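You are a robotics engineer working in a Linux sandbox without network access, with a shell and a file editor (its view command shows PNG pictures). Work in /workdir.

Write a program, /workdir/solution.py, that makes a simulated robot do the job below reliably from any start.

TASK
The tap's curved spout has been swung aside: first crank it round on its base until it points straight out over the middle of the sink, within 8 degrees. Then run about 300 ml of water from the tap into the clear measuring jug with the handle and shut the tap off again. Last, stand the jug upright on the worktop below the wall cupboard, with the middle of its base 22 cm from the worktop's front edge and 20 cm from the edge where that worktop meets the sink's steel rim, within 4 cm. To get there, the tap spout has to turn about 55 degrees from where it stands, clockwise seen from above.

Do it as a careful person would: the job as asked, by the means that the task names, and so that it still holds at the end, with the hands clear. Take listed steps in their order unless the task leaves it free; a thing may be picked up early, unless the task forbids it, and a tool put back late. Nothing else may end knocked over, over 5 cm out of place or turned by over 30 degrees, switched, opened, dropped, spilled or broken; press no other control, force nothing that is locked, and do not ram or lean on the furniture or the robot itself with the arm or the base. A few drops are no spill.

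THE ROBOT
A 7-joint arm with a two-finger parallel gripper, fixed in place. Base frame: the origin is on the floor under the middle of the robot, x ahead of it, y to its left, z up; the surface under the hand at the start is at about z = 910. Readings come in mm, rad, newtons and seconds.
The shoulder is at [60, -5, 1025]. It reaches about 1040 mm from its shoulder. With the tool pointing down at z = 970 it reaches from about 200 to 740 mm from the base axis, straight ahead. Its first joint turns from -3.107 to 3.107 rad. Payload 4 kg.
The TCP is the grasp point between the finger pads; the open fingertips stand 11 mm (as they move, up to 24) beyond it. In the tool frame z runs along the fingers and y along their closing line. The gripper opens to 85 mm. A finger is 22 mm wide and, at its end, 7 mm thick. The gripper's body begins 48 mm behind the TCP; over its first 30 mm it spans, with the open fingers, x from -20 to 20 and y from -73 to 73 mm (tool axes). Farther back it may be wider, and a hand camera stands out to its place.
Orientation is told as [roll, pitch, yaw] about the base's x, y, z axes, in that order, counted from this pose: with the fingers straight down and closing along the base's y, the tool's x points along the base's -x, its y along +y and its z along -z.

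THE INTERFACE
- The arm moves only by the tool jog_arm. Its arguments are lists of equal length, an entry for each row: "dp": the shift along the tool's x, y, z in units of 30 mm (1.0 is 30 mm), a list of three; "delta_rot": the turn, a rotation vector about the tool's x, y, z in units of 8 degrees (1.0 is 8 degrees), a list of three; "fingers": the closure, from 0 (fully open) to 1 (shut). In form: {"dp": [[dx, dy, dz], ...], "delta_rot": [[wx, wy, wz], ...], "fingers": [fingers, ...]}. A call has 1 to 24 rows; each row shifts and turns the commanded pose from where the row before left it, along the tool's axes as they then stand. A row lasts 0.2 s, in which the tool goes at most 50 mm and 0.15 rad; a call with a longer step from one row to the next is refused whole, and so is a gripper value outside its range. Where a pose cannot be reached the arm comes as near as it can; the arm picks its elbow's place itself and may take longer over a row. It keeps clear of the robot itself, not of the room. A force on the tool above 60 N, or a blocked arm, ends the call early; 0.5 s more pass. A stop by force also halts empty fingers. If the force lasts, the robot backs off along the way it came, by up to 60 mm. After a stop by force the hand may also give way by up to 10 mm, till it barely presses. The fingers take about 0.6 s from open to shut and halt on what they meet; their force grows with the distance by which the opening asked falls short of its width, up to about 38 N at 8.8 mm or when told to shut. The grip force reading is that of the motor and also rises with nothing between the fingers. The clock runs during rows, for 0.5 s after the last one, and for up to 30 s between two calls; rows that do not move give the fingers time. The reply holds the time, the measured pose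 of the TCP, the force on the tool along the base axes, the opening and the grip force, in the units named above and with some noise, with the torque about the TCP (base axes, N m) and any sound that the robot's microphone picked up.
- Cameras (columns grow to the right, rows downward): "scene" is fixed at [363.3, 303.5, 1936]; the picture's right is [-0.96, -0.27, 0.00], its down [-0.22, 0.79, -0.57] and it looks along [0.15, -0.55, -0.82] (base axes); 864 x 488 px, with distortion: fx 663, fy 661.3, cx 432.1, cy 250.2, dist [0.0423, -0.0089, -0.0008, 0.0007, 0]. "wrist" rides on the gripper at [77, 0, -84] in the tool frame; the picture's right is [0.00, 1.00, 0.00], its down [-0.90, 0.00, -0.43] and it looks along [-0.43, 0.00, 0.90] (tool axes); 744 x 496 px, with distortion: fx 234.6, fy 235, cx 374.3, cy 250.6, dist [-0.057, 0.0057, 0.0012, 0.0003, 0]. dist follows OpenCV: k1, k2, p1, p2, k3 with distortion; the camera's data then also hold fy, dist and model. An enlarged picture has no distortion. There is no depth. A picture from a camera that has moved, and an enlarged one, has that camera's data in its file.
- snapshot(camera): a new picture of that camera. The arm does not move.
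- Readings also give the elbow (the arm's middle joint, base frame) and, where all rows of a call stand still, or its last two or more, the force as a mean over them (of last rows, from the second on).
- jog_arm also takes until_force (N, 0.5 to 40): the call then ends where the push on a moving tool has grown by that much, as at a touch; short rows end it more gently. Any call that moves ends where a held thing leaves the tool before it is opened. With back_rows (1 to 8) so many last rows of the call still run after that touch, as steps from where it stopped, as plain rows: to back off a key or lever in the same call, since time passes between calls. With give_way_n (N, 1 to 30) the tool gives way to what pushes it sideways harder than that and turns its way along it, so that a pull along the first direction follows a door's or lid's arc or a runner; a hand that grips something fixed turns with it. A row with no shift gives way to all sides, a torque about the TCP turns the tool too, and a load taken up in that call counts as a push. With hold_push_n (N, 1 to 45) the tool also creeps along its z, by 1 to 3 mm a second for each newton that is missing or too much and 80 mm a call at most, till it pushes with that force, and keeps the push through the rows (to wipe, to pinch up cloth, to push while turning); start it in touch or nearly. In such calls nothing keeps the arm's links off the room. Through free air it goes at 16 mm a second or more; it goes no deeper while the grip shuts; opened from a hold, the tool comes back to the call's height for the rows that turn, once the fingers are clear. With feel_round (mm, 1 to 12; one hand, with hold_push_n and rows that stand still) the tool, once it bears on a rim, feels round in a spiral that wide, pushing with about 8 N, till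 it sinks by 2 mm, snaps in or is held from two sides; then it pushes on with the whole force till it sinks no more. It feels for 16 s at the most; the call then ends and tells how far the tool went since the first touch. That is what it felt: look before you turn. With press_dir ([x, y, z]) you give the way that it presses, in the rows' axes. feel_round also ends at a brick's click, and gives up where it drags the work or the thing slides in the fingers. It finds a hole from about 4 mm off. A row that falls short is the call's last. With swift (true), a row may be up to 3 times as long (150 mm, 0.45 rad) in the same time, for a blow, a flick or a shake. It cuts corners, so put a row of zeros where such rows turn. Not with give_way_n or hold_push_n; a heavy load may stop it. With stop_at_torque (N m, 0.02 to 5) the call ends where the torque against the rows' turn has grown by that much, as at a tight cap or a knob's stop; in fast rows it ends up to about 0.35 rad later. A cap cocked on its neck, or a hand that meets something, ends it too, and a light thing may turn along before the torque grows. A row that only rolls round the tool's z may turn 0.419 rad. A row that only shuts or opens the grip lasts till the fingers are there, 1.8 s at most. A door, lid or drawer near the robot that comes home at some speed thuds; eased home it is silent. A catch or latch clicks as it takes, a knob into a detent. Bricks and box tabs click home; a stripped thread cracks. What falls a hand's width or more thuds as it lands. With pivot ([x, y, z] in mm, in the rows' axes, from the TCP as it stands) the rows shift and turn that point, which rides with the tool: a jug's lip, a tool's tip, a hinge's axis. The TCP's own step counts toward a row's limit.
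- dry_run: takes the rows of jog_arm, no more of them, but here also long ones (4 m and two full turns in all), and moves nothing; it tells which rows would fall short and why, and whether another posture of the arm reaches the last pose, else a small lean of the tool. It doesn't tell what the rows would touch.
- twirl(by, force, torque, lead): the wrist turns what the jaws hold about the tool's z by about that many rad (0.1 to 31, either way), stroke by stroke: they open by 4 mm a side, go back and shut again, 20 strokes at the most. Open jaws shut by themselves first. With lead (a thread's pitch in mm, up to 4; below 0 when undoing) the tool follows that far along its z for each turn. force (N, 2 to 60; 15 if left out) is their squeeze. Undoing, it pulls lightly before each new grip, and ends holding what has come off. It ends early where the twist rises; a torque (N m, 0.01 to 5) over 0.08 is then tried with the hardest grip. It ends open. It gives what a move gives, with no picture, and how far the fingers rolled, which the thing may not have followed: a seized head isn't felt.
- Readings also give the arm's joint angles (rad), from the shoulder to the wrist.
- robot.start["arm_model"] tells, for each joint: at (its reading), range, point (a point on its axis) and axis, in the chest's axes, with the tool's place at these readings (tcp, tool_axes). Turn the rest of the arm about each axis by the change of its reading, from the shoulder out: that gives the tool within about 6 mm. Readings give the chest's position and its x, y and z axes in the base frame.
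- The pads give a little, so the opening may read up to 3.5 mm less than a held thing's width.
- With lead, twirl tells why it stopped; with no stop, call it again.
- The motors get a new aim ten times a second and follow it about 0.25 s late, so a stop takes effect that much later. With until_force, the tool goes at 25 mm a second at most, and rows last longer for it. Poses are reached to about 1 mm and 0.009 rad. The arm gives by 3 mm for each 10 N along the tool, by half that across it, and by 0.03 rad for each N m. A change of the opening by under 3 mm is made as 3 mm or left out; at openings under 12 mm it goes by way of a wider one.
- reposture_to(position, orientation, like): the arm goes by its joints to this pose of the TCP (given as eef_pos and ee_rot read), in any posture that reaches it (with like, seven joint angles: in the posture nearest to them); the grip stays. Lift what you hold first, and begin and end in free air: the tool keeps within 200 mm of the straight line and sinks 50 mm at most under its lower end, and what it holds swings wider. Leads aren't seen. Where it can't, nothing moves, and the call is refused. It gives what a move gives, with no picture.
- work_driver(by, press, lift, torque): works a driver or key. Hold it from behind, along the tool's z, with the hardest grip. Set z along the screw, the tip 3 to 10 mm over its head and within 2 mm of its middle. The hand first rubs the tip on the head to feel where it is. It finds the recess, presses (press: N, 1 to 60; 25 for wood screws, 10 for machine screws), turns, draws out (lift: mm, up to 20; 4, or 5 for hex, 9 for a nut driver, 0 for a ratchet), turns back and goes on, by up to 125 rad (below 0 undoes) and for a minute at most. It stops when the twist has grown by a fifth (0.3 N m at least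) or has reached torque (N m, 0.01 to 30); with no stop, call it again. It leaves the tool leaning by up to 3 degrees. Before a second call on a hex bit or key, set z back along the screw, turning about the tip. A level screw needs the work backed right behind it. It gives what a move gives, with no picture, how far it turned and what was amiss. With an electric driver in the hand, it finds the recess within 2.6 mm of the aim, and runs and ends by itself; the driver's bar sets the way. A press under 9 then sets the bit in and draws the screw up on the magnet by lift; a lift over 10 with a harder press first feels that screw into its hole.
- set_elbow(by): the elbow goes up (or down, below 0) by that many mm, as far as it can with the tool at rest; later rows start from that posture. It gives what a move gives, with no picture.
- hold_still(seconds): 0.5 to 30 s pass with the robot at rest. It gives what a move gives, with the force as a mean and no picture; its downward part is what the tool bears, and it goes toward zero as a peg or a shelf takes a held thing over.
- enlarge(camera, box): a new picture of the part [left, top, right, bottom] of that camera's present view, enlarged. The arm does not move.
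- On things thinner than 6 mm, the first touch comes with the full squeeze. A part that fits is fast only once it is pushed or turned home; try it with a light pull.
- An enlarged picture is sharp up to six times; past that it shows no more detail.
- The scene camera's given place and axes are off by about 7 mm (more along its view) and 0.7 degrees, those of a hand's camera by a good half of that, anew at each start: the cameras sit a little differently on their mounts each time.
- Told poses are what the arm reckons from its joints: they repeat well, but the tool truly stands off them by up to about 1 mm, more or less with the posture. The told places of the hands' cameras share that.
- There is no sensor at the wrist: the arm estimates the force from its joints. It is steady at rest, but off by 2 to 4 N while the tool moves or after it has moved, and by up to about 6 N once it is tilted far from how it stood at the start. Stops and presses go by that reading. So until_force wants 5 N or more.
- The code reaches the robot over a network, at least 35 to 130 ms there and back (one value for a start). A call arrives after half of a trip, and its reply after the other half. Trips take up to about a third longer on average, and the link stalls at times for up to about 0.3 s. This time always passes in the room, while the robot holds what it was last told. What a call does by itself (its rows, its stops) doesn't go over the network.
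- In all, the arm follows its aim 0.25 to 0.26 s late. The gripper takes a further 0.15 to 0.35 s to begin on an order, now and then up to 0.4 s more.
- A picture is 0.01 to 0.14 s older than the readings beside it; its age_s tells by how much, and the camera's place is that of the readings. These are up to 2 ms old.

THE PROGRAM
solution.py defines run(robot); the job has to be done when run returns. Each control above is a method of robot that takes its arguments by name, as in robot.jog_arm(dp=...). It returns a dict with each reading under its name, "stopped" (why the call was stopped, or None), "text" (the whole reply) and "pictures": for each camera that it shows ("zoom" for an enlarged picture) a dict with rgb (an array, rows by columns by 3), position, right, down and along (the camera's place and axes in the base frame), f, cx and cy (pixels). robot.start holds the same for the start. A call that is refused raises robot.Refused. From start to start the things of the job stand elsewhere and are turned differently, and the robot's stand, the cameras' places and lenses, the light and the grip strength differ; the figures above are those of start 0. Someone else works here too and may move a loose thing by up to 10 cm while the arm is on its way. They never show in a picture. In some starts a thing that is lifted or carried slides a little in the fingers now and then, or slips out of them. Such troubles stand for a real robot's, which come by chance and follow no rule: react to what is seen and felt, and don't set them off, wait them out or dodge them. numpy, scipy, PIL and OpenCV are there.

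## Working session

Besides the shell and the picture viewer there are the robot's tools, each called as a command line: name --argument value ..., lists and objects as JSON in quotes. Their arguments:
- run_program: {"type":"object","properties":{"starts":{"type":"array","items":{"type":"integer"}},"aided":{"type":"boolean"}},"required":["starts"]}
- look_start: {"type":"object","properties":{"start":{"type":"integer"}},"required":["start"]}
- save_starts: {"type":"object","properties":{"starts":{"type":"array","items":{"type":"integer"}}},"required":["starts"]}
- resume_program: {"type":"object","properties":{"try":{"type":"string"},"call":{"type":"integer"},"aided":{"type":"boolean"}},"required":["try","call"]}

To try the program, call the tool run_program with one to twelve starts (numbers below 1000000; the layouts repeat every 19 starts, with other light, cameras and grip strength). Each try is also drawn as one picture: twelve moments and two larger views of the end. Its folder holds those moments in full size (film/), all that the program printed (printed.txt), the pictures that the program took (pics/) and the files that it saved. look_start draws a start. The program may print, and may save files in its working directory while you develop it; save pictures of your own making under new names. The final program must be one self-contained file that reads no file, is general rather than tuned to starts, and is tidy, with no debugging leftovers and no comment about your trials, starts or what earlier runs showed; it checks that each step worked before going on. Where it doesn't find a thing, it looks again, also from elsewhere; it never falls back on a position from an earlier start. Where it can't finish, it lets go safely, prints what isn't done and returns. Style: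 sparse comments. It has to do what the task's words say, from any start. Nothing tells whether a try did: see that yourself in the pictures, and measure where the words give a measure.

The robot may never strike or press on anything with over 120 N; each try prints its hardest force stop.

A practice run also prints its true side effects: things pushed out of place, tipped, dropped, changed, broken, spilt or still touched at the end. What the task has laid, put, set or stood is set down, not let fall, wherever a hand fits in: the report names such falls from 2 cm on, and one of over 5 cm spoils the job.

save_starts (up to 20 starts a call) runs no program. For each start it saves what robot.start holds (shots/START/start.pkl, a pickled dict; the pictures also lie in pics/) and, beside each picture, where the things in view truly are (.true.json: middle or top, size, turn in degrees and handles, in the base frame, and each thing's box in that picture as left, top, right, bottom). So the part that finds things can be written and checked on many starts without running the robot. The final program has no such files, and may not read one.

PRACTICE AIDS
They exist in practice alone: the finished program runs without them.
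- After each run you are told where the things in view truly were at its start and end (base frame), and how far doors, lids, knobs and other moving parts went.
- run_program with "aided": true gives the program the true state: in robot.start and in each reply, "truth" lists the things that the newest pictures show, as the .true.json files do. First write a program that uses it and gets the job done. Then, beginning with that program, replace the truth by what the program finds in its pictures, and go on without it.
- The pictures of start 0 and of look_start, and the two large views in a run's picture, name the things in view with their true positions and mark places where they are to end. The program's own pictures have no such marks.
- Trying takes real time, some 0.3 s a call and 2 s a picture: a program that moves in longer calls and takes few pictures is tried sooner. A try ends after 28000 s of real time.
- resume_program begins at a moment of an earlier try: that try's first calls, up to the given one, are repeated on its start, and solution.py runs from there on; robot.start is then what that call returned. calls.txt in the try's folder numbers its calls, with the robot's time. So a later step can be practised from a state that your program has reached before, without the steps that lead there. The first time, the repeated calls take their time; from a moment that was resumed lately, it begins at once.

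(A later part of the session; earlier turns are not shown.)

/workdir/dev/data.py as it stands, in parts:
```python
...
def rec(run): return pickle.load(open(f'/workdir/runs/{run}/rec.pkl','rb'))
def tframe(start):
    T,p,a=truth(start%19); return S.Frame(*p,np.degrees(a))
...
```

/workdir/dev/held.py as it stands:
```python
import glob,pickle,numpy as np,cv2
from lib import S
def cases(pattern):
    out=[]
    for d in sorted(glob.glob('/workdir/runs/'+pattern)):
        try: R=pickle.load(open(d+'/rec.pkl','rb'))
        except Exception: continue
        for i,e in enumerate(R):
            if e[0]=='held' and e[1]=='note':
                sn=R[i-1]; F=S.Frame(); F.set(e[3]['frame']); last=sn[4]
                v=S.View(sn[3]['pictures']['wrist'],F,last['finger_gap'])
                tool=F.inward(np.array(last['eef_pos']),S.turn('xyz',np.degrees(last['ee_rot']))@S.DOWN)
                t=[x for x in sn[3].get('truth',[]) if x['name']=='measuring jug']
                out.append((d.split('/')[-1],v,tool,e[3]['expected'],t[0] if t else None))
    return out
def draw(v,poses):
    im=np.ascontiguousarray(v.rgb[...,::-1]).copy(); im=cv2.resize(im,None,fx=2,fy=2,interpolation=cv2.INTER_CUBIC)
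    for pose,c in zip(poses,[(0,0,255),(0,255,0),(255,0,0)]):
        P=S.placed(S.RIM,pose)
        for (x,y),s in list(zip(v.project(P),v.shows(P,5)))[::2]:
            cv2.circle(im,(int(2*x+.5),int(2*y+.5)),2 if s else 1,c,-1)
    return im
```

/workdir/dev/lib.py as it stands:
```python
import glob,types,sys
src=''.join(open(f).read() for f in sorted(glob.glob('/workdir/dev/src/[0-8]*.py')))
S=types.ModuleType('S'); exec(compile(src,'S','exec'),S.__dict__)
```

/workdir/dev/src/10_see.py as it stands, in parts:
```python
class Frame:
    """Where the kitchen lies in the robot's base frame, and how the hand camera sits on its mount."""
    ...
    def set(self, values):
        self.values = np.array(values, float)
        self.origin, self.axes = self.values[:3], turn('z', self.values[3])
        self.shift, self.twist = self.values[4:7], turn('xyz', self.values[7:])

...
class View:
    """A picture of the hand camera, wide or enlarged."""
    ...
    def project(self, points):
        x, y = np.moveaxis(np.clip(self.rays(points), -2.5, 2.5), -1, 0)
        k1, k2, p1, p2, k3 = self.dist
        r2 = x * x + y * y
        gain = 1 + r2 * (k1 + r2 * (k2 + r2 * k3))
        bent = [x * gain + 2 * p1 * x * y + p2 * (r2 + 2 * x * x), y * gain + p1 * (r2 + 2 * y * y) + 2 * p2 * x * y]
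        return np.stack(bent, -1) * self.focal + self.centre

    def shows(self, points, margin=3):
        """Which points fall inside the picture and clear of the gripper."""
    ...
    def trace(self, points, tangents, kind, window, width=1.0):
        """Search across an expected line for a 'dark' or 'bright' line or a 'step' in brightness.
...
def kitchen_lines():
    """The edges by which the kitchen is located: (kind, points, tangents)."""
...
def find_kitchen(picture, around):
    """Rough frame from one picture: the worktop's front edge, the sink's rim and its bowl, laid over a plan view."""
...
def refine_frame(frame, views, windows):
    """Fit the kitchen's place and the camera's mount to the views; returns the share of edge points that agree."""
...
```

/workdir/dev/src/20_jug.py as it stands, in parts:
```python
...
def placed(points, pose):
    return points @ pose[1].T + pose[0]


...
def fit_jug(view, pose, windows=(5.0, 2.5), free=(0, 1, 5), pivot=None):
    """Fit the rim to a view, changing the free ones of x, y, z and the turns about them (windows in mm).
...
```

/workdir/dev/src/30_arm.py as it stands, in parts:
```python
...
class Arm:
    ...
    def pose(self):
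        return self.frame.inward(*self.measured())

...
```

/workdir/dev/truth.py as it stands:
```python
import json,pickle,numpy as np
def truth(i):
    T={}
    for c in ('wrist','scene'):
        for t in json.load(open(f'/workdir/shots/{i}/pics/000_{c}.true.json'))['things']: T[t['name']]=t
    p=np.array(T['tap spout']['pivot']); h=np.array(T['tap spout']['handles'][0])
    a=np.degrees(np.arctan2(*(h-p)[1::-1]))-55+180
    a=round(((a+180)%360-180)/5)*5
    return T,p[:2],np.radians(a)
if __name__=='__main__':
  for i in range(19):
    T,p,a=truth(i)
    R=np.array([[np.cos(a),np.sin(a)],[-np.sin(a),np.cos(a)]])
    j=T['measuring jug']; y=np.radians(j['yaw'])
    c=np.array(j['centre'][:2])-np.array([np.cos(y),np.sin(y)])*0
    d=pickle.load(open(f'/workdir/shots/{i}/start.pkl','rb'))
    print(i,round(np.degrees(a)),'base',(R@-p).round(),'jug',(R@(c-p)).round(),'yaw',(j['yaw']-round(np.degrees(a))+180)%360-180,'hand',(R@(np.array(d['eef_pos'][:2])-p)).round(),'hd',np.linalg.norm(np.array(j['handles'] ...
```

run_program --starts '[112,113,114,115,116,117,118,2001,3002,4003,5004,6005]'

```text
start 112: the program ran to its end; ended at 239 s after 119 calls; force stops 0; side effects: none; picture: runs/021_start112/film.png
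truly, at the start (base frame, mm): tap spout middle [783.0, 56.0, 1182.0], turned to 55.0 degrees (shut 0.0, open 60.0); measuring jug middle [610.0, -491.0, 982.0], turned -12.0 degrees
truly, at the end (base frame, mm): tap spout middle [750.0, 118.0, 1182.0], turned to 1.5 degrees (shut 0.0, open 60.0); measuring jug middle [526.0, -352.0, 982.0], turned -16.0 degrees; right sink unit worktop top [588.0, -552.0, 910.0], turned -90.0 degrees; soap pump middle [769.0, -340.0, 1104.0], slid to -0.0 (shut 0.0, open 13.0); soap pump collar middle [778.0, -340.0, 997.0], turned 90.0 degrees; tap lever middle [828.0, 61.0, 982.0], turned to 0.0 degrees (shut 0.0, open 40.0)
truly, parts that move: tap spout turns from 0 (shut) to 60 (open) degrees: 55 at the start, 1.5 to 55.3 on the way, 1.5 at the end; tap lever turns from 0 (shut) to 40 (open) degrees: -0 at the start, -0 to -0 on the way, 0 at the end; soap pump slides from 0 (shut) to 13 (open) mm: -0 at the start, -0 to -0 on the way, -0 at the end
The jug holds 305 ml.
Done.
a55.0 m3.0|UNW|a2.5 m3.3|UNW|s20 +0.4|w131|w125|s18 +-0.1|w245|w241|s11 +-0.0|w307|w303|a2.5 m4.0 none x0

start 113: the program ran to its end; ended at 240 s after 131 calls; force stops 0; side effects: none; picture: runs/021_start113/film.png
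truly, at the start (base frame, mm): tap spout middle [656.0, 452.0, 1182.0], turned to 55.0 degrees (shut 0.0, open 60.0); measuring jug middle [636.0, -74.0, 982.0], turned 43.0 degrees; right sink unit worktop top [948.0, -116.0, 910.0], turned -45.0 degrees
truly, at the end (base frame, mm): tap spout middle [587.0, 474.0, 1182.0], turned to 0.1 degrees (shut 0.0, open 60.0); measuring jug middle [751.0, -46.0, 982.0], turned -29.0 degrees; right sink unit worktop top [948.0, -116.0, 910.0], turned -45.0 degrees; soap pump middle [926.0, 162.0, 1104.0], slid to -0.0 (shut 0.0, open 13.0); soap pump collar middle [932.0, 168.0, 997.0], turned 135.0 degrees; tap lever middle [684.0, 487.0, 982.0], turned to 0.0 degrees (shut 0.0, open 40.0)
truly, parts that move: tap spout turns from 0 (shut) to 60 (open) degrees: 55 at the start, 0.1 to 55 on the way, 0.1 at the end; tap lever turns from 0 (shut) to 40 (open) degrees: -0 at the start, -0 to 0.2 on the way, 0 at the end; soap pump slides from 0 (shut) to 13 (open) mm: -0 at the start, -0 to -0 on the way, -0 at the end
The jug holds 293 ml.
Done.
a55.0 m3.1|a1.5 m3.7|UNW|SLID|s20 +1.2|w152|w147|s14 +-0.0|w231|w231|s12 +-0.1|w293|w293|a1.0 m4.0 none x1

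start 114: the program ran to its end; ended at 223 s after 130 calls; force stops 0; side effects: none; picture: runs/021_start114/film.png
truly, at the start (base frame, mm): tap spout middle [733.0, -144.0, 1182.0], turned to 55.0 degrees (shut 0.0, open 60.0); measuring jug middle [492.0, -424.0, 982.0], turned -53.0 degrees; right sink unit worktop top [538.0, -752.0, 910.0], turned -90.0 degrees
truly, at the end (base frame, mm): tap spout middle [700.0, -81.0, 1182.0], turned to 0.7 degrees (shut 0.0, open 60.0); measuring jug middle [450.0, -572.0, 982.0], turned -95.0 degrees; right sink unit worktop top [538.0, -752.0, 910.0], turned -90.0 degrees; soap pump middle [719.0, -540.0, 1104.0], slid to -0.0 (shut 0.0, open 13.0); soap pump collar middle [728.0, -540.0, 997.0], turned 90.0 degrees; tap lever middle [778.0, -139.0, 982.0], turned to -0.0 degrees (shut 0.0, open 40.0)
truly, parts that move: tap spout turns from 0 (shut) to 60 (open) degrees: 55 at the start, 0.7 to 55.2 on the way, 0.7 at the end; tap lever turns from 0 (shut) to 40 (open) degrees: -0 at the start, -0 to -0 on the way, -0 at the end; soap pump slides from 0 (shut) to 13 (open) mm: -0 at the start, -0 to -0 on the way, -0 at the end
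The jug holds 302 ml.
Done.
a55.0 m3.0|UNW|a2.0 m3.6|s20 +-0.1|w112|w120|s20 +0.2|w233|w241|s12 +-0.2|w301|w303|SLID|a2.0 m4.4 none x0

start 115: the program ran to its end; ended at 211 s after 114 calls; force stops 0; side effects: none; picture: runs/021_start115/film.png
truly, at the start (base frame, mm): tap spout middle [656.0, 452.0, 1182.0], turned to 55.0 degrees (shut 0.0, open 60.0); measuring jug middle [649.0, -53.0, 982.0], turned -75.0 degrees; right sink unit worktop top [948.0, -116.0, 910.0], turned -45.0 degrees; dish brush middle [48.0, 600.0, 930.0], turned -145.0 degrees
truly, at the end (base frame, mm): tap spout middle [587.0, 474.0, 1182.0], turned to 0.1 degrees (shut 0.0, open 60.0); measuring jug middle [751.0, -46.0, 982.0], turned -40.0 degrees; right sink unit worktop top [948.0, -116.0, 910.0], turned -45.0 degrees; soap pump middle [926.0, 162.0, 1104.0], slid to -0.0 (shut 0.0, open 13.0); soap pump collar middle [932.0, 168.0, 997.0], turned 135.0 degrees; tap lever middle [684.0, 487.0, 982.0], turned to 0.0 degrees (shut 0.0, open 40.0)
truly, parts that move: tap spout turns from 0 (shut) to 60 (open) degrees: 55 at the start, 0.1 to 55 on the way, 0.1 at the end; tap lever turns from 0 (shut) to 40 (open) degrees: -0 at the start, -0 to 0.1 on the way, 0 at the end; soap pump slides from 0 (shut) to 13 (open) mm: -0 at the start, -0 to -0 on the way, -0 at the end
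The jug holds 293 ml.
Done.
a55.0 m2.2|a1.5 m4.1|UNW|s20 +0.6|w135|w131|s17 +0.1|w233|w235|s12 +-0.2|w293|w293|a1.0 m3.7 none x0

start 116: the program ran to its end; ended at 205 s after 114 calls; force stops 0; side effects: none; picture: runs/021_start116/film.png
truly, at the start (base frame, mm): tap spout middle [733.0, -144.0, 1182.0], turned to 55.0 degrees (shut 0.0, open 60.0); measuring jug middle [382.0, -585.0, 982.0], turned -137.0 degrees; right sink unit worktop top [538.0, -752.0, 910.0], turned -90.0 degrees
truly, at the end (base frame, mm): tap spout middle [700.0, -81.0, 1182.0], turned to 0.8 degrees (shut 0.0, open 60.0); measuring jug middle [441.0, -570.0, 982.0], turned -112.0 degrees; right sink unit worktop top [538.0, -752.0, 910.0], turned -90.0 degrees; soap pump middle [719.0, -540.0, 1104.0], slid to -0.0 (shut 0.0, open 13.0); soap pump collar middle [728.0, -540.0, 997.0], turned 90.0 degrees; tap lever middle [778.0, -139.0, 982.0], turned to -0.0 degrees (shut 0.0, open 40.0)
truly, parts that move: tap spout turns from 0 (shut) to 60 (open) degrees: 55 at the start, 0.6 to 55 on the way, 0.8 at the end; tap lever turns from 0 (shut) to 40 (open) degrees: -0 at the start, -0 to -0 on the way, -0 at the end; soap pump slides from 0 (shut) to 13 (open) mm: -0 at the start, -0 to -0 on the way, -0 at the end; top sink unit drawer slides from 0 (shut) to 475 (open) mm: 0 at the start, 0 to 0 on the way, 0 at the end
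The jug holds 300 ml.
Done.
a55.0 m2.6|UNW|a2.0 m4.2|s20 +0.2|w118|w114|s20 +0.4|w235|w237|s12 +-0.1|w301|w299|a2.0 m3.9 none x0

start 117: the program ran to its end; ended at 223 s after 117 calls; force stops 0; side effects: none; picture: runs/021_start117/film.png
truly, at the start (base frame, mm): tap spout middle [733.0, -144.0, 1182.0], turned to 55.0 degrees (shut 0.0, open 60.0); measuring jug middle [317.0, -598.0, 982.0], turned 35.0 degrees; right sink unit worktop top [538.0, -752.0, 910.0], turned -90.0 degrees
truly, at the end (base frame, mm): tap spout middle [700.0, -81.0, 1182.0], turned to 0.8 degrees (shut 0.0, open 60.0); measuring jug middle [451.0, -539.0, 982.0], turned 70.0 degrees; right sink unit worktop top [538.0, -752.0, 910.0], turned -90.0 degrees; soap pump middle [719.0, -540.0, 1104.0], slid to -0.0 (shut 0.0, open 13.0); soap pump collar middle [728.0, -540.0, 997.0], turned 90.0 degrees; tap lever middle [778.0, -139.0, 982.0], turned to 0.0 degrees (shut 0.0, open 40.0)
truly, parts that move: tap spout turns from 0 (shut) to 60 (open) degrees: 55 at the start, 0.8 to 55 on the way, 0.8 at the end; tap lever turns from 0 (shut) to 40 (open) degrees: -0 at the start, -0 to -0 on the way, 0 at the end; soap pump slides from 0 (shut) to 13 (open) mm: -0 at the start, -0 to -0 on the way, -0 at the end; top sink unit drawer slides from 0 (shut) to 475 (open) mm: 0 at the start, 0 to 0 on the way, 0 at the end
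The jug holds 294 ml.
Done.
a55.0 m2.6|a2.5 m3.5|UNW|s20 +0.6|w114|w124|s20 +0.8|w247|w253|s10 +-0.1|w291|w297|a2.0 m4.1 none x1

start 118: the program ran to its end; ended at 236 s after 122 calls; force stops 0; side effects: none; picture: runs/021_start118/film.png
truly, at the start (base frame, mm): tap spout middle [656.0, 452.0, 1182.0], turned to 55.0 degrees (shut 0.0, open 60.0); measuring jug middle [770.0, 128.0, 982.0], turned 50.0 degrees; right sink unit worktop top [948.0, -116.0, 910.0], turned -45.0 degrees; dish brush middle [48.0, 600.0, 930.0], turned -145.0 degrees
truly, at the end (base frame, mm): tap spout middle [587.0, 474.0, 1182.0], turned to 0.0 degrees (shut 0.0, open 60.0); measuring jug middle [756.0, -29.0, 982.0], turned 21.0 degrees; right sink unit worktop top [948.0, -116.0, 910.0], turned -45.0 degrees; soap pump middle [926.0, 162.0, 1104.0], slid to -0.0 (shut 0.0, open 13.0); soap pump collar middle [932.0, 168.0, 997.0], turned 135.0 degrees; tap lever middle [684.0, 487.0, 982.0], turned to 0.0 degrees (shut 0.0, open 40.0)
truly, parts that move: tap spout turns from 0 (shut) to 60 (open) degrees: 55 at the start, 0 to 55 on the way, 0 at the end; tap lever turns from 0 (shut) to 40 (open) degrees: -0 at the start, -0 to 0.3 on the way, 0 at the end; soap pump slides from 0 (shut) to 13 (open) mm: -0 at the start, -0 to -0 on the way, -0 at the end
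The jug holds 296 ml.
Done.
a55.0 m2.9|a1.0 m3.5|UNW|MOVED|s20 +0.8|w131|w137|s17 +0.5|w251|w251|s9 +-0.1|w293|w299|a1.0 m3.7 none x0

start 2001: the program ran to its end; ended at 211 s after 114 calls; force stops 0; side effects: none; picture: runs/021_start2001/film.png
truly, at the start (base frame, mm): tap spout middle [726.0, 452.0, 1182.0], turned to 55.0 degrees (shut 0.0, open 60.0); measuring jug middle [811.0, -19.0, 982.0], turned 31.0 degrees; right sink unit worktop top [1019.0, -116.0, 910.0], turned -45.0 degrees
truly, at the end (base frame, mm): tap spout middle [658.0, 473.0, 1182.0], turned to 0.7 degrees (shut 0.0, open 60.0); measuring jug middle [832.0, -40.0, 982.0], turned 4.0 degrees; right sink unit worktop top [1019.0, -116.0, 910.0], turned -45.0 degrees; soap pump middle [996.0, 162.0, 1104.0], slid to -0.0 (shut 0.0, open 13.0); soap pump collar middle [1003.0, 168.0, 997.0], turned 135.0 degrees; tap lever middle [755.0, 487.0, 982.0], turned to -0.0 degrees (shut 0.0, open 40.0)
truly, parts that move: tap spout turns from 0 (shut) to 60 (open) degrees: 55 at the start, 0.7 to 55.3 on the way, 0.7 at the end; tap lever turns from 0 (shut) to 40 (open) degrees: -0 at the start, -0 to 0.2 on the way, -0 at the end; soap pump slides from 0 (shut) to 13 (open) mm: -0 at the start, -0 to -0 on the way, -0 at the end
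The jug holds 304 ml.
Done.
a55.5 m2.7|a1.5 m3.8|UNW|s20 +0.6|w129|w131|s18 +0.1|w247|w249|s10 +-0.2|w303|w305|a2.0 m3.6 none x0

start 3002: the program ran to its end; ended at 18 s after 6 calls; force stops 0; side effects: none; picture: runs/021_start3002/film.png
truly, at the start (base frame, mm): tap spout middle [733.0, -144.0, 1182.0], turned to 55.0 degrees (shut 0.0, open 60.0); measuring jug middle [492.0, -424.0, 982.0], turned -53.0 degrees; right sink unit worktop top [538.0, -752.0, 910.0], turned -90.0 degrees
truly, at the end (base frame, mm): tap spout middle [733.0, -144.0, 1182.0], turned to 55.0 degrees (shut 0.0, open 60.0); measuring jug middle [492.0, -424.0, 982.0], turned -53.0 degrees; right sink unit worktop top [538.0, -752.0, 910.0], turned -90.0 degrees; soap pump middle [719.0, -540.0, 1104.0], slid to -0.0 (shut 0.0, open 13.0); soap pump collar middle [728.0, -540.0, 997.0], turned 90.0 degrees; soap pump bottle middle [728.0, -540.0, 991.0], turned 90.0 degrees
truly, parts that move: tap spout turns from 0 (shut) to 60 (open) degrees: 55 at the start, 55 to 55 on the way, 55 at the end; tap lever turns from 0 (shut) to 40 (open) degrees: -0 at the start, -0 to -0 on the way, -0 at the end; soap pump slides from 0 (shut) to 13 (open) mm: -0 at the start, -0 to -0 on the way, -0 at the end
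Stopped: the pictures of the sink do not agree
Not done: turn the spout over the sink; run 300 ml into the jug; stand the jug on the worktop.
 none x0

start 4003: the program ran to its end; ended at 228 s after 126 calls; force stops 0; side effects: none; picture: runs/021_start4003/film.png
truly, at the start (base frame, mm): tap spout middle [691.0, 488.0, 1182.0], turned to 55.0 degrees (shut 0.0, open 60.0); measuring jug middle [765.0, 66.0, 982.0], turned -174.0 degrees; right sink unit worktop top [983.0, -81.0, 910.0], turned -45.0 degrees
truly, at the end (base frame, mm): tap spout middle [622.0, 509.0, 1182.0], turned to 0.1 degrees (shut 0.0, open 60.0); measuring jug middle [762.0, 0.0, 982.0], turned -170.0 degrees; right sink unit worktop top [983.0, -81.0, 910.0], turned -45.0 degrees; soap pump middle [961.0, 197.0, 1104.0], slid to -0.0 (shut 0.0, open 13.0); soap pump collar middle [967.0, 204.0, 997.0], turned 135.0 degrees; tap lever middle [720.0, 522.0, 982.0], turned to 0.0 degrees (shut 0.0, open 40.0)
truly, parts that move: tap spout turns from 0 (shut) to 60 (open) degrees: 55 at the start, 0.1 to 55 on the way, 0.1 at the end; tap lever turns from 0 (shut) to 40 (open) degrees: -0 at the start, -0 to 0.1 on the way, 0 at the end; soap pump slides from 0 (shut) to 13 (open) mm: -0 at the start, -0 to -0 on the way, -0 at the end; top sink unit drawer slides from 0 (shut) to 475 (open) mm: 0 at the start, 0 to 0 on the way, 0 at the end
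The jug holds 307 ml.
Done.
a55.0 m3.0|a1.5 m4.7|UNW|MOVED|s20 +0.1|w120|w124|s20 +-0.1|w243|w249|s11 +-0.1|w305|w309|SLID|a1.0 m4.1 none x1

start 5004: the program ran to its end; ended at 244 s after 160 calls; force stops 0; side effects: none; picture: runs/021_start5004/film.png
truly, at the start (base frame, mm): tap spout middle [691.0, 417.0, 1182.0], turned to 55.0 degrees (shut 0.0, open 60.0); measuring jug middle [711.0, -142.0, 982.0], turned -98.0 degrees
truly, at the end (base frame, mm): tap spout middle [623.0, 438.0, 1182.0], turned to 0.5 degrees (shut 0.0, open 60.0); measuring jug middle [559.0, 360.0, 812.0], turned 10.0 degrees; tap lever middle [720.0, 451.0, 982.0], turned to 0.0 degrees (shut 0.0, open 40.0); plug middle [539.0, 624.0, 926.0], turned -45.0 degrees
truly, parts that move: tap spout turns from 0 (shut) to 60 (open) degrees: 55 at the start, 0.5 to 55 on the way, 0.5 at the end; tap lever turns from 0 (shut) to 40 (open) degrees: -0 at the start, -0 to 0.1 on the way, 0 at the end; soap pump slides from 0 (shut) to 13 (open) mm: -0 at the start, -0 to -0 on the way, -0 at the end
The jug holds 299 ml.
Stopped: the jug could not be brought to its place
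Not done: stand the jug on the worktop.
a54.5 m2.8|UNW|a1.5 m3.8|MOVED|s20 +0.5|w129|w129|s18 +0.6|w233|w241|s12 +-0.1|w299|w299|MOVED|MOVED|MOVED|MOVED|MOVED|MOVED|MOVED|MOVED|MOVED|MOVED none x1

start 6005: the program ran to its end; ended at 218 s after 120 calls; force stops 0; side effects: none; picture: runs/021_start6005/film.png
truly, at the start (base frame, mm): tap spout middle [656.0, 452.0, 1182.0], turned to 55.0 degrees (shut 0.0, open 60.0); measuring jug middle [649.0, -53.0, 982.0], turned -75.0 degrees; right sink unit worktop top [948.0, -116.0, 910.0], turned -45.0 degrees
truly, at the end (base frame, mm): tap spout middle [588.0, 473.0, 1182.0], turned to 0.7 degrees (shut 0.0, open 60.0); measuring jug middle [750.0, -46.0, 982.0], turned -42.0 degrees; right sink unit worktop top [948.0, -116.0, 910.0], turned -45.0 degrees; soap pump middle [926.0, 162.0, 1104.0], slid to -0.0 (shut 0.0, open 13.0); soap pump collar middle [932.0, 168.0, 997.0], turned 135.0 degrees; tap lever middle [684.0, 487.0, 982.0], turned to 0.0 degrees (shut 0.0, open 40.0)
truly, parts that move: tap spout turns from 0 (shut) to 60 (open) degrees: 55 at the start, 0.7 to 55 on the way, 0.7 at the end; tap lever turns from 0 (shut) to 40 (open) degrees: -0 at the start, -0 to 0.1 on the way, 0 at the end; soap pump slides from 0 (shut) to 13 (open) mm: -0 at the start, -0 to -0 on the way, -0 at the end
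The jug holds 300 ml.
Done.
a55.0 m2.2|a1.5 m3.9|UNW|MOVED|s20 +0.4|w139|w129|s17 +-0.1|w235|w231|s12 +-0.1|w303|w297|a2.0 m3.3 none x0
```

```bash
cd /workdir/dev && cat > f1.py <<'E'
from data import *
import cv2,sys
run=sys.argv[1]; st=int(run.split('start')[1])
R=rec(run); T=tframe(st); print('true',T.values[:4])
pic=R[0][3]['pictures']['wrist']; F=S.Frame(); F.set(S.find_kitchen(pic,np.array(R[0][3]['eef_pos'][:2])).values); print('rough',F.values[:4].round(1))
V=[S.View(pic,F)]; print(S.refine_frame(F,V,(8,4,2.5)),F.values.round(1))
snaps=[e for e in R if e[1]=='snapshot'][:3]
V.append(S.View(snaps[0][3]['pictures']['wrist'],F)); print(S.refine_frame(F,V,(8,4)),F.values.round(1))
V+=[S.View(e[3]['pictures']['wrist'],F) for e in snaps[1:]]; print(S.refine_frame(F,V,(6,4,2.5)),F.values.round(1))
ims=[]
for v in V:
    im=np.ascontiguousarray(v.rgb[...,::-1]).copy()
    for k,P,t in S.kitchen_lines():
        ok=v.shows(P,6)&(np.linalg.norm(P-v.pose()[0],axis=1)<800)
        if not ok.any(): continue
        px,n,c=v.trace(P[ok],t[ok],k,2.5); miss=np.abs(((v.project(P[ok])-px)*n).sum(1))
        for (x,y),g in zip(v.project(P[ok]),(c>.012)&(miss<1.2)): cv2.circle(im,(int(x+.5),int(y+.5)),1,(0,255,0) if g else (0,0,255),-1)
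    ims.append(im)
cv2.imwrite('/workdir/view/f1.png',np.vstack([np.hstack(ims[:2]),np.hstack(ims[2:])]))
E
python3 f1.py 021_start3002
```

```text
true [778. -80.   0.   0.]
rough [774.1 -85.4   0.    0. ]
1.0 [ 7.777e+02 -1.411e+02 -0.000e+00 -4.000e-01  0.000e+00  0.000e+00
 -0.000e+00 -0.000e+00 -0.000e+00 -0.000e+00]
0.7554585152838428 [ 7.790e+02 -1.582e+02 -9.000e-01 -4.000e-01  1.000e-01  1.500e+00
 -1.200e+00  0.000e+00  4.000e-01 -0.000e+00]
0.5844686648501363 [ 7.783e+02 -1.666e+02 -2.000e-01 -0.000e+00 -1.700e+00  2.000e+00
 -2.600e+00  0.000e+00  3.000e-01 -3.000e-01]
```

View /workdir/view/f1.png

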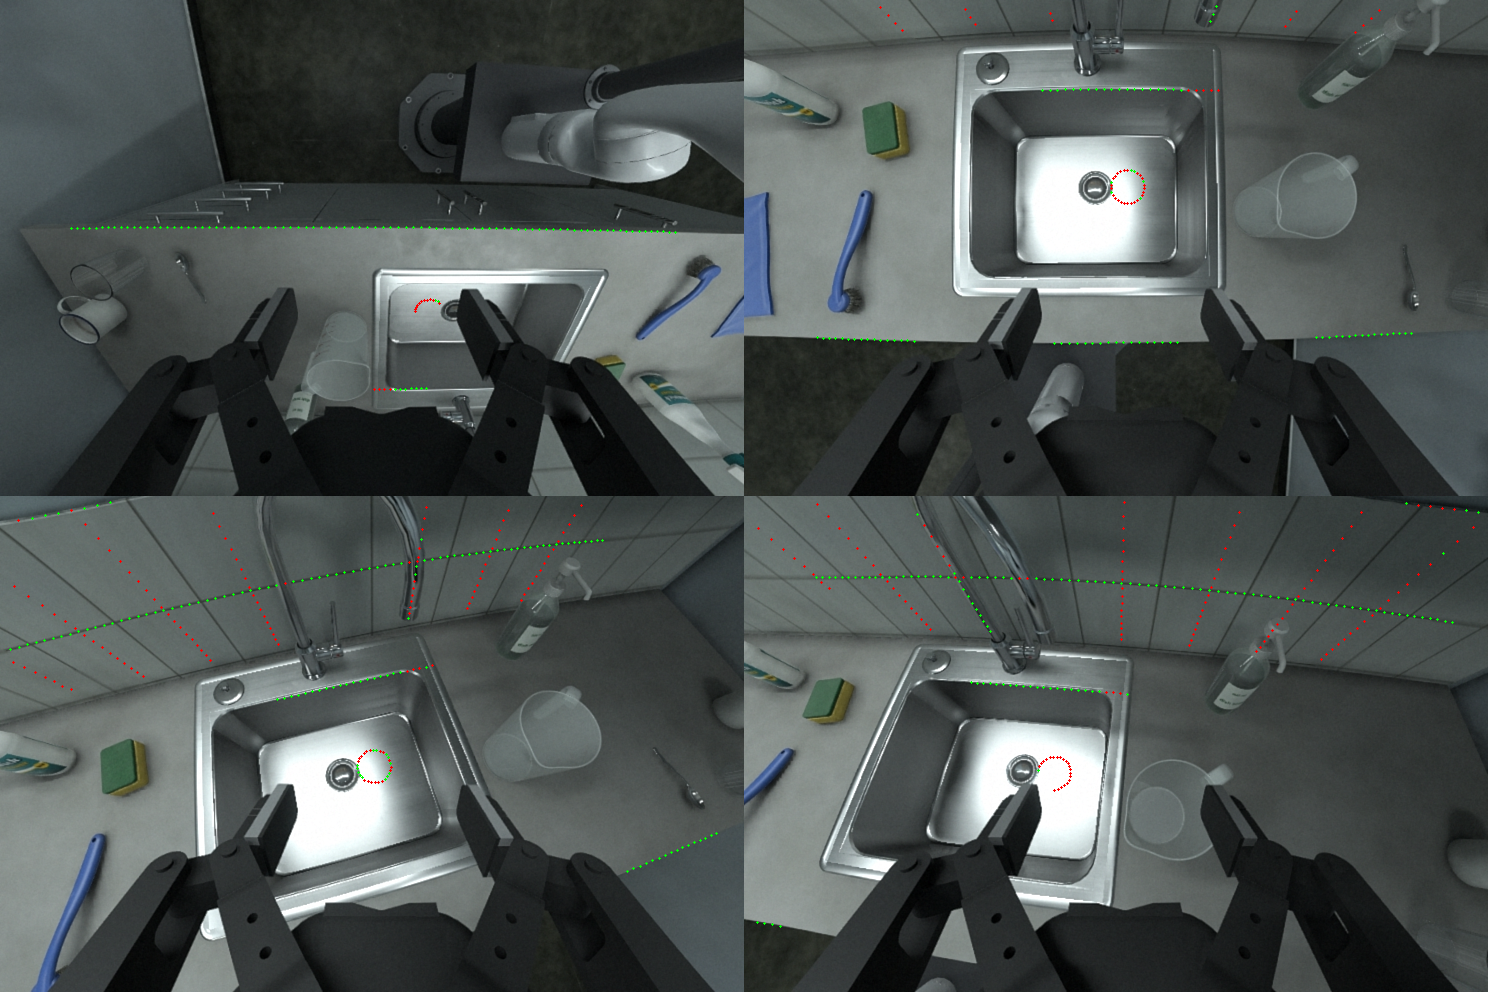

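```bash
cd /workdir/dev && grep -v '^water\|^stroke\|^spout' ../runs/021_start5004/log.txt | tail -9 | cut -c1-80; cat > f2.py <<'E'
from held import *
import data
R=data.rec('021_start5004'); F=S.Frame(); F.set([e[3]['frame'] for e in R if e[1]=='note' and 'frame' in e[3]][0])
sn=[e for e in R if e[1] in('snapshot','enlarge')]
jug=[e[3]['jug'] for e in R if e[0]=='water' and e[1]=='note'][-1]
ims=[]
for e in sn[-4:]:
    pic=list(e[3]['pictures'].values())[0]; v=S.View(pic,F,e[4]['finger_gap']); q,p=S.fit_jug(v,jug,free=(0,1)); print(e[1],q,p[0].round(1),jug[0].round(1),v.shows(S.placed(S.RIM,jug),5).sum())
    ims.append(cv2.resize(draw(v,[jug,p]),(744,496),interpolation=cv2.INTER_AREA))
cv2.imwrite('/workdir/view/f2.png',np.vstack([np.hstack(ims[:2]),np.hstack(ims[2:])]))
E
python3 f2.py
```

```text
MOVED
pick False at -47 tilt 25 gap 37.4 F 0.1
sight [-360, -40, 1000] ([-192, -3, 740], -36)
MOVED
pick False at -47 tilt 25 gap 37.4 F 0.1
sight [-360, -40, 1000] ([-192, -3, 740], -36)
MOVED
pick False at -47 tilt 25 gap 37.4 F 0.0
sight [-360, -40, 1000] ([-192, -3, 740], -36)
enlarge 0.7444444444444445 [-191.9   -2.9  740. ] [-191.3   -3.8  740. ] 90
snapshot 0.15584415584415584 [-190.8   -3.   740. ] [-191.3   -3.8  740. ] 76
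snapshot 0.6333333333333333 [-191.7   -2.5  740. ] [-191.3   -3.8  740. ] 90
enlarge 0.7444444444444445 [-191.6   -2.8  740. ] [-191.3   -3.8  740. ] 90
```

View /workdir/view/f2.png

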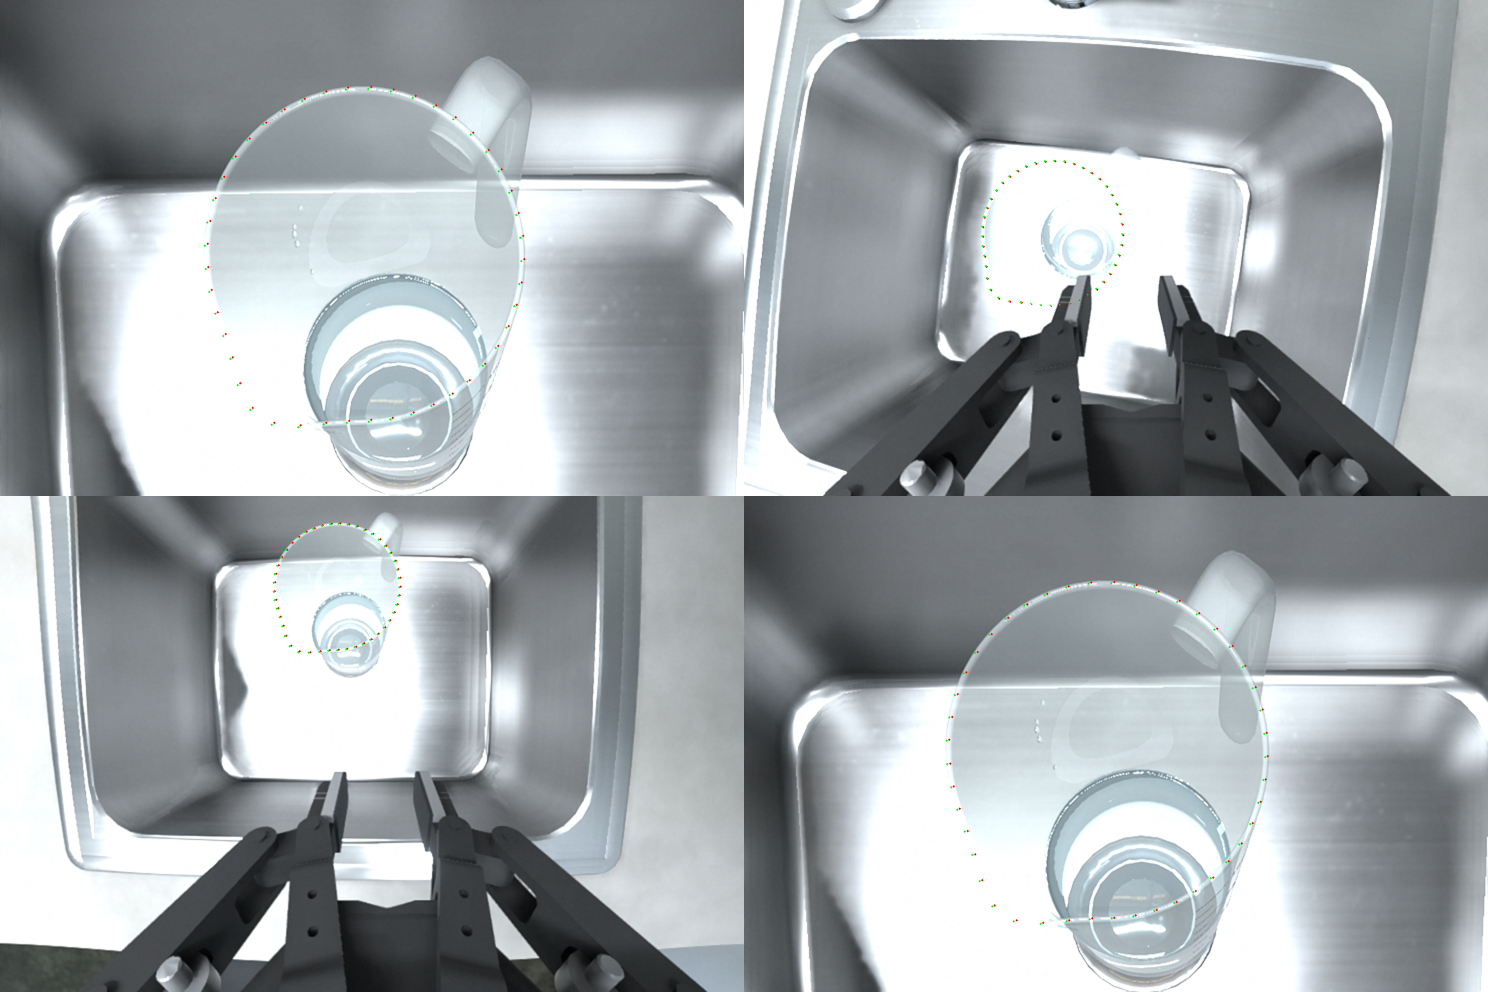

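```bash
cd /workdir/dev; wc -l src/*; cat src/00_head.py src/10_see.py
```

```text
   59 src/00_head.py
  173 src/10_see.py
   29 src/15_spout.py
  104 src/20_jug.py
   19 src/25_water.py
  116 src/30_arm.py
  158 src/40_plan.py
  303 src/50_job.py
  961 total
"""Turn the tap's spout over the sink, run 300 ml into the measuring jug, and stand the jug on the worktop.

Places are in mm in the kitchen frame: origin under the tap's axis, x towards the wall, y to the left, z up.
The frame is found in the pictures. Angles are in degrees, except for joints and rotation vectors.
"""
from itertools import product

import cv2
import numpy as np
from scipy.ndimage import gaussian_filter1d
from scipy.optimize import least_squares
from scipy.spatial.transform import Rotation

# The sink unit
TOP_Z, SINK_Z = 910.0, 740.0
FRONT_X, WALL_X = -549.0, 65.5
RIM_X, RIM_Y = (-457.0, 45.0), 268.0
BOWL_X, BOWL_Y = (-420.0, -52.0), 226.0
DRAIN_X, DRAIN_R = -203.0, 44.5
TILE, TILE_JOINT_Z, TILE_TOP_Z = 150.0, 1069.0, 1209.0
CUPBOARD = [((-225, -930, 1380), (70, -125, 2200)), ((-262, -595, 1380), (-220, -445, 1570))]

# The tap
SPOUT_REACH, SPOUT_R, BEND_Z, OUTLET_Z = 190.0, 11.0, 1167.0, 1119.0
LEVER_PIVOT, LEVER_GRIP, LEVER_LEAN = np.array([0, 0, 962.0]), np.array([0, -65.0, 88.0]), 3.5

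# The jug
JUG_H, JUG_R, JUG_LIP, JUG_HANDLE = 144.0, 58.6, 11.6, 101.0
FLOOR_H, BORE_R, BORE_SLOPE = 4.0, 48.0, 0.067

# The job
GOAL = np.array([FRONT_X + 220, -RIM_Y - 200, TOP_Z])
WANTED_ML = 300.0


class Trouble(Exception):
    """A step could not be done."""


def turn(axis, degrees):
    return Rotation.from_euler(axis, degrees, degrees=True).as_matrix()


def rotvec(matrix):
    return Rotation.from_matrix(matrix).as_rotvec()


def wrap(degrees):
    return (degrees + 180) % 360 - 180


def polar(degrees):
    a = np.radians(degrees)
    return np.stack([np.cos(a), np.sin(a), np.zeros_like(a)], -1)


def unit(v):
    return v / np.linalg.norm(v, axis=-1, keepdims=True)


class Frame:
    """Where the kitchen lies in the robot's base frame, and how the hand camera sits on its mount."""

    def __init__(self, x=0.0, y=0.0, yaw=0.0):
        self.set(np.r_[x, y, 0, yaw, np.zeros(6)])

    def set(self, values):
        self.values = np.array(values, float)
        self.origin, self.axes = self.values[:3], turn('z', self.values[3])
        self.shift, self.twist = self.values[4:7], turn('xyz', self.values[7:])

    def inward(self, p, R):
        return self.axes.T @ (p - self.origin), self.axes.T @ R

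    def outward(self, p, R):
        return self.axes @ p + self.origin, self.axes @ R


class View:
    """A picture of the hand camera, wide or enlarged."""

    def __init__(self, picture, frame, gap=85.0):
        self.frame, self.gap, self.rgb = frame, gap, np.asarray(picture['rgb'])
        self.position = np.array(picture['position'], float)
        self.axes = np.array([picture['right'], picture['down'], picture['along']], float).T
        self.focal = np.array([picture['f'], picture.get('fy', picture['f'])])
        self.centre = np.array([picture['cx'], picture['cy']])
        self.dist = picture.get('dist', np.zeros(5))
        self.size = np.array(self.rgb.shape[1::-1])
        self.log = np.log(self.rgb.astype(np.float32).mean(2) + 8)

    def pose(self):
        return self.frame.inward(self.position + self.axes @ self.frame.shift, self.axes @ self.frame.twist)

    def rays(self, points):
        p, R = self.pose()
        local = (np.asarray(points, float) - p) @ R
        return local[..., :2] / np.maximum(local[..., 2:], 1e-3)

    def project(self, points):
        x, y = np.moveaxis(np.clip(self.rays(points), -2.5, 2.5), -1, 0)
        k1, k2, p1, p2, k3 = self.dist
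        r2 = x * x + y * y
        gain = 1 + r2 * (k1 + r2 * (k2 + r2 * k3))
        bent = [x * gain + 2 * p1 * x * y + p2 * (r2 + 2 * x * x), y * gain + p1 * (r2 + 2 * y * y) + 2 * p2 * x * y]
        return np.stack(bent, -1) * self.focal + self.centre

    def shows(self, points, margin=3):
        """Which points fall inside the picture and clear of the gripper."""
        x, y = np.moveaxis(self.rays(points), -1, 0)
        pixels = self.project(points)
        inside = np.all((pixels > margin) & (pixels < self.size - 1 - margin), -1)
        beside = y < 0.11 + 0.62 * np.maximum(0, np.abs(x) - 0.03 - self.gap / 220)
        between = (np.abs(x) < self.gap / 260 - 0.04) & (y < 0.6)
        return inside & (beside | between)

    def sample(self, pixels, image=None):
        pixels = np.asarray(pixels, np.float32)
        image = self.log if image is None else image
        return cv2.remap(image, pixels[..., 0], pixels[..., 1], cv2.INTER_LINEAR, borderMode=cv2.BORDER_REPLICATE)

    def plan(self, xs, ys, z):
        """The picture laid onto a level plane (rows along x), and where it is valid."""
        points = np.stack(np.broadcast_arrays(xs[:, None], ys[None, :], z), -1)
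        pixels = self.project(points)
        step = np.median(np.linalg.norm(np.diff(pixels, axis=0), axis=-1))
        smooth = cv2.GaussianBlur(self.log, (0, 0), float(np.clip(0.4 * step, 0.3, 4)))
        return self.sample(pixels, smooth), self.shows(points)

    def trace(self, points, tangents, kind, window, width=1.0):
        """Search across an expected line for a 'dark' or 'bright' line or a 'step' in brightness.

        Returns the pixels found, the line's normals in the picture and the contrast there.
        """
        pixels = self.project(points)
        along = unit(self.project(points + tangents) - pixels + 1e-9)
        normal = along[:, ::-1] * [1, -1]
        pad = int(6 * width)
        across = np.arange(-int(2 * window) - pad, int(2 * window) + pad + 1) * 0.5
        profile = np.mean([self.sample((pixels + k * width * along)[:, None] + across[:, None] * normal[:, None])
                           for k in range(-3, 4)], 0)
        profile -= profile.mean(1, keepdims=True)
        sigma = 2 * width
        if kind == 'step':
            response = np.abs(gaussian_filter1d(profile, sigma, order=1)) * sigma
        else:
            response = gaussian_filter1d(profile, sigma, order=2) * sigma ** 2 * (1 if kind == 'dark' else -1)
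        rows, best = np.arange(len(pixels)), pad + response[:, pad:-pad].argmax(1)
        left, peak, right = (response[rows, best + k] for k in (-1, 0, 1))
        is_peak = (peak > left) & (peak >= right)
        offset = across[best] + np.where(is_peak, 0.25 * (right - left) / (2 * peak - left - right + 1e-12), 0)
        return pixels + offset[:, None] * normal, normal, np.where(is_peak, peak, 0)


def segment(a, b, spacing=15.0):
    a, b = np.array(a, float), np.array(b, float)
    points = np.linspace(a, b, int(np.linalg.norm(b - a) / spacing) + 1)
    return points, np.tile(unit(b - a), (len(points), 1))


def kitchen_lines():
    """The edges by which the kitchen is located: (kind, points, tangents)."""
    ring = np.arange(0, 360, 12.0)
    lines = [('step', *segment((FRONT_X, -900, TOP_Z), (FRONT_X, 800, TOP_Z))),
             ('step', *segment((BOWL_X[1], 50 - BOWL_Y, TOP_Z - 2), (BOWL_X[1], BOWL_Y - 50, TOP_Z - 2))),
             ('step', [DRAIN_X, 0, SINK_Z] + DRAIN_R * polar(ring), polar(ring + 90)),
             ('dark', *segment((WALL_X, -750, TILE_JOINT_Z), (WALL_X, 750, TILE_JOINT_Z))),
             ('step', *segment((WALL_X, -750, TILE_TOP_Z), (WALL_X, 750, TILE_TOP_Z)))]
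    return lines + [('dark', *segment((WALL_X, y, 940), (WALL_X, y, 1195)))
                    for y in TILE * np.r_[-4:0, 1:5] - 1]


def find_kitchen(picture, around):
    """Rough frame from one picture: the worktop's front edge, the sink's rim and its bowl, laid over a plan view."""
    cell, half = 5.0, 220
    axis = np.arange(-half, half + 1) * cell
    plan, valid = View(picture, Frame(*around)).plan(axis, axis, TOP_Z)
    plan = cv2.GaussianBlur(plan, (0, 0), 0.8)
    valid = cv2.erode(valid.astype(np.float32), np.ones((5, 5)))
    gradient = np.dstack([cv2.Sobel(plan, cv2.CV_32F, *d) / 8 * valid for d in ((0, 1), (1, 0))])
    edges = [(0, FRONT_X, 0, 1000), (0, RIM_X[0], 0, 500), (0, BOWL_X[0], 0, 380), (0, BOWL_X[1], 0, 380)]
    edges += [(1, np.mean(xs), side * y, np.ptp(xs) - 60)
              for xs, y in ((RIM_X, RIM_Y), (BOWL_X, BOWL_Y)) for side in (-1, 1)]
    best = (-1, None)
    for yaw in np.arange(-180, 180, 1.5):
        R = turn('z', yaw)[:2, :2]
        warp = cv2.getRotationMatrix2D((half, half), -yaw, 1)
        across = np.abs(cv2.warpAffine(gradient, warp, plan.shape) @ R.astype(np.float32))
        score = np.zeros_like(plan)
        for way, x, y, length in edges:
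            clean = np.maximum(across[..., way] - 2 * across[..., 1 - way], 0)
            strength = cv2.dilate(clean / (clean + 0.025), np.ones((3, 3)))
            n = int(length / cell) | 1
            line = cv2.blur(strength, (1, n) if way else (n, 1), borderType=cv2.BORDER_CONSTANT)
            score += np.roll(line, (-round(x / cell), -round(y / cell)), (0, 1)) / len(edges)
        score[-(R.T @ around)[0] - axis > FRONT_X] = 0  # the robot stands before the worktop
        i, j = np.unravel_index(score.argmax(), score.shape)
        if score[i, j] > best[0]:
            best = (score[i, j], Frame(*(around + R @ [axis[i], axis[j]]), yaw))
    return best[1]


def refine_frame(frame, views, windows):
    """Fit the kitchen's place and the camera's mount to the views; returns the share of edge points that agree."""
    spread = np.array([1e3, 1e3, 3, 1e2, 4, 4, 4, 0.4, 0.4, 0.4])
    prior = np.r_[frame.values[:2], 0, frame.values[3], np.zeros(6)]
    for window in windows:
        found, expected = [], 0
        for view in views:
            parts = []
            for kind, points, tangents in kitchen_lines():
                seen = view.shows(points, window + 4) & (np.linalg.norm(points - view.pose()[0], axis=1) < 800)
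                if seen.any():
                    pixels, normals, contrast = view.trace(points[seen], tangents[seen], kind, window)
                    parts.append(np.c_[points[seen], pixels, normals][contrast > 0.012])
                    expected += seen.sum()
            if parts:
                found.append((view, np.vstack(parts)))
        if not found:
            return 0.0

        def misses(values):
            frame.set(values)
            return np.concatenate([((v.project(m[:, :3]) - m[:, 3:5]) * m[:, 5:]).sum(1) for v, m in found])

        def residuals(values):
            miss, soft = misses(values), max(0.5, window / 5)
            return np.r_[np.sign(miss) * np.sqrt(np.log1p((miss / soft) ** 2)) * 0.5, (values - prior) / spread]

        miss = misses(least_squares(residuals, frame.values, x_scale=np.minimum(spread, 4), max_nfev=25).x)
    return np.sum(np.abs(miss) < 1.2) / expected
```

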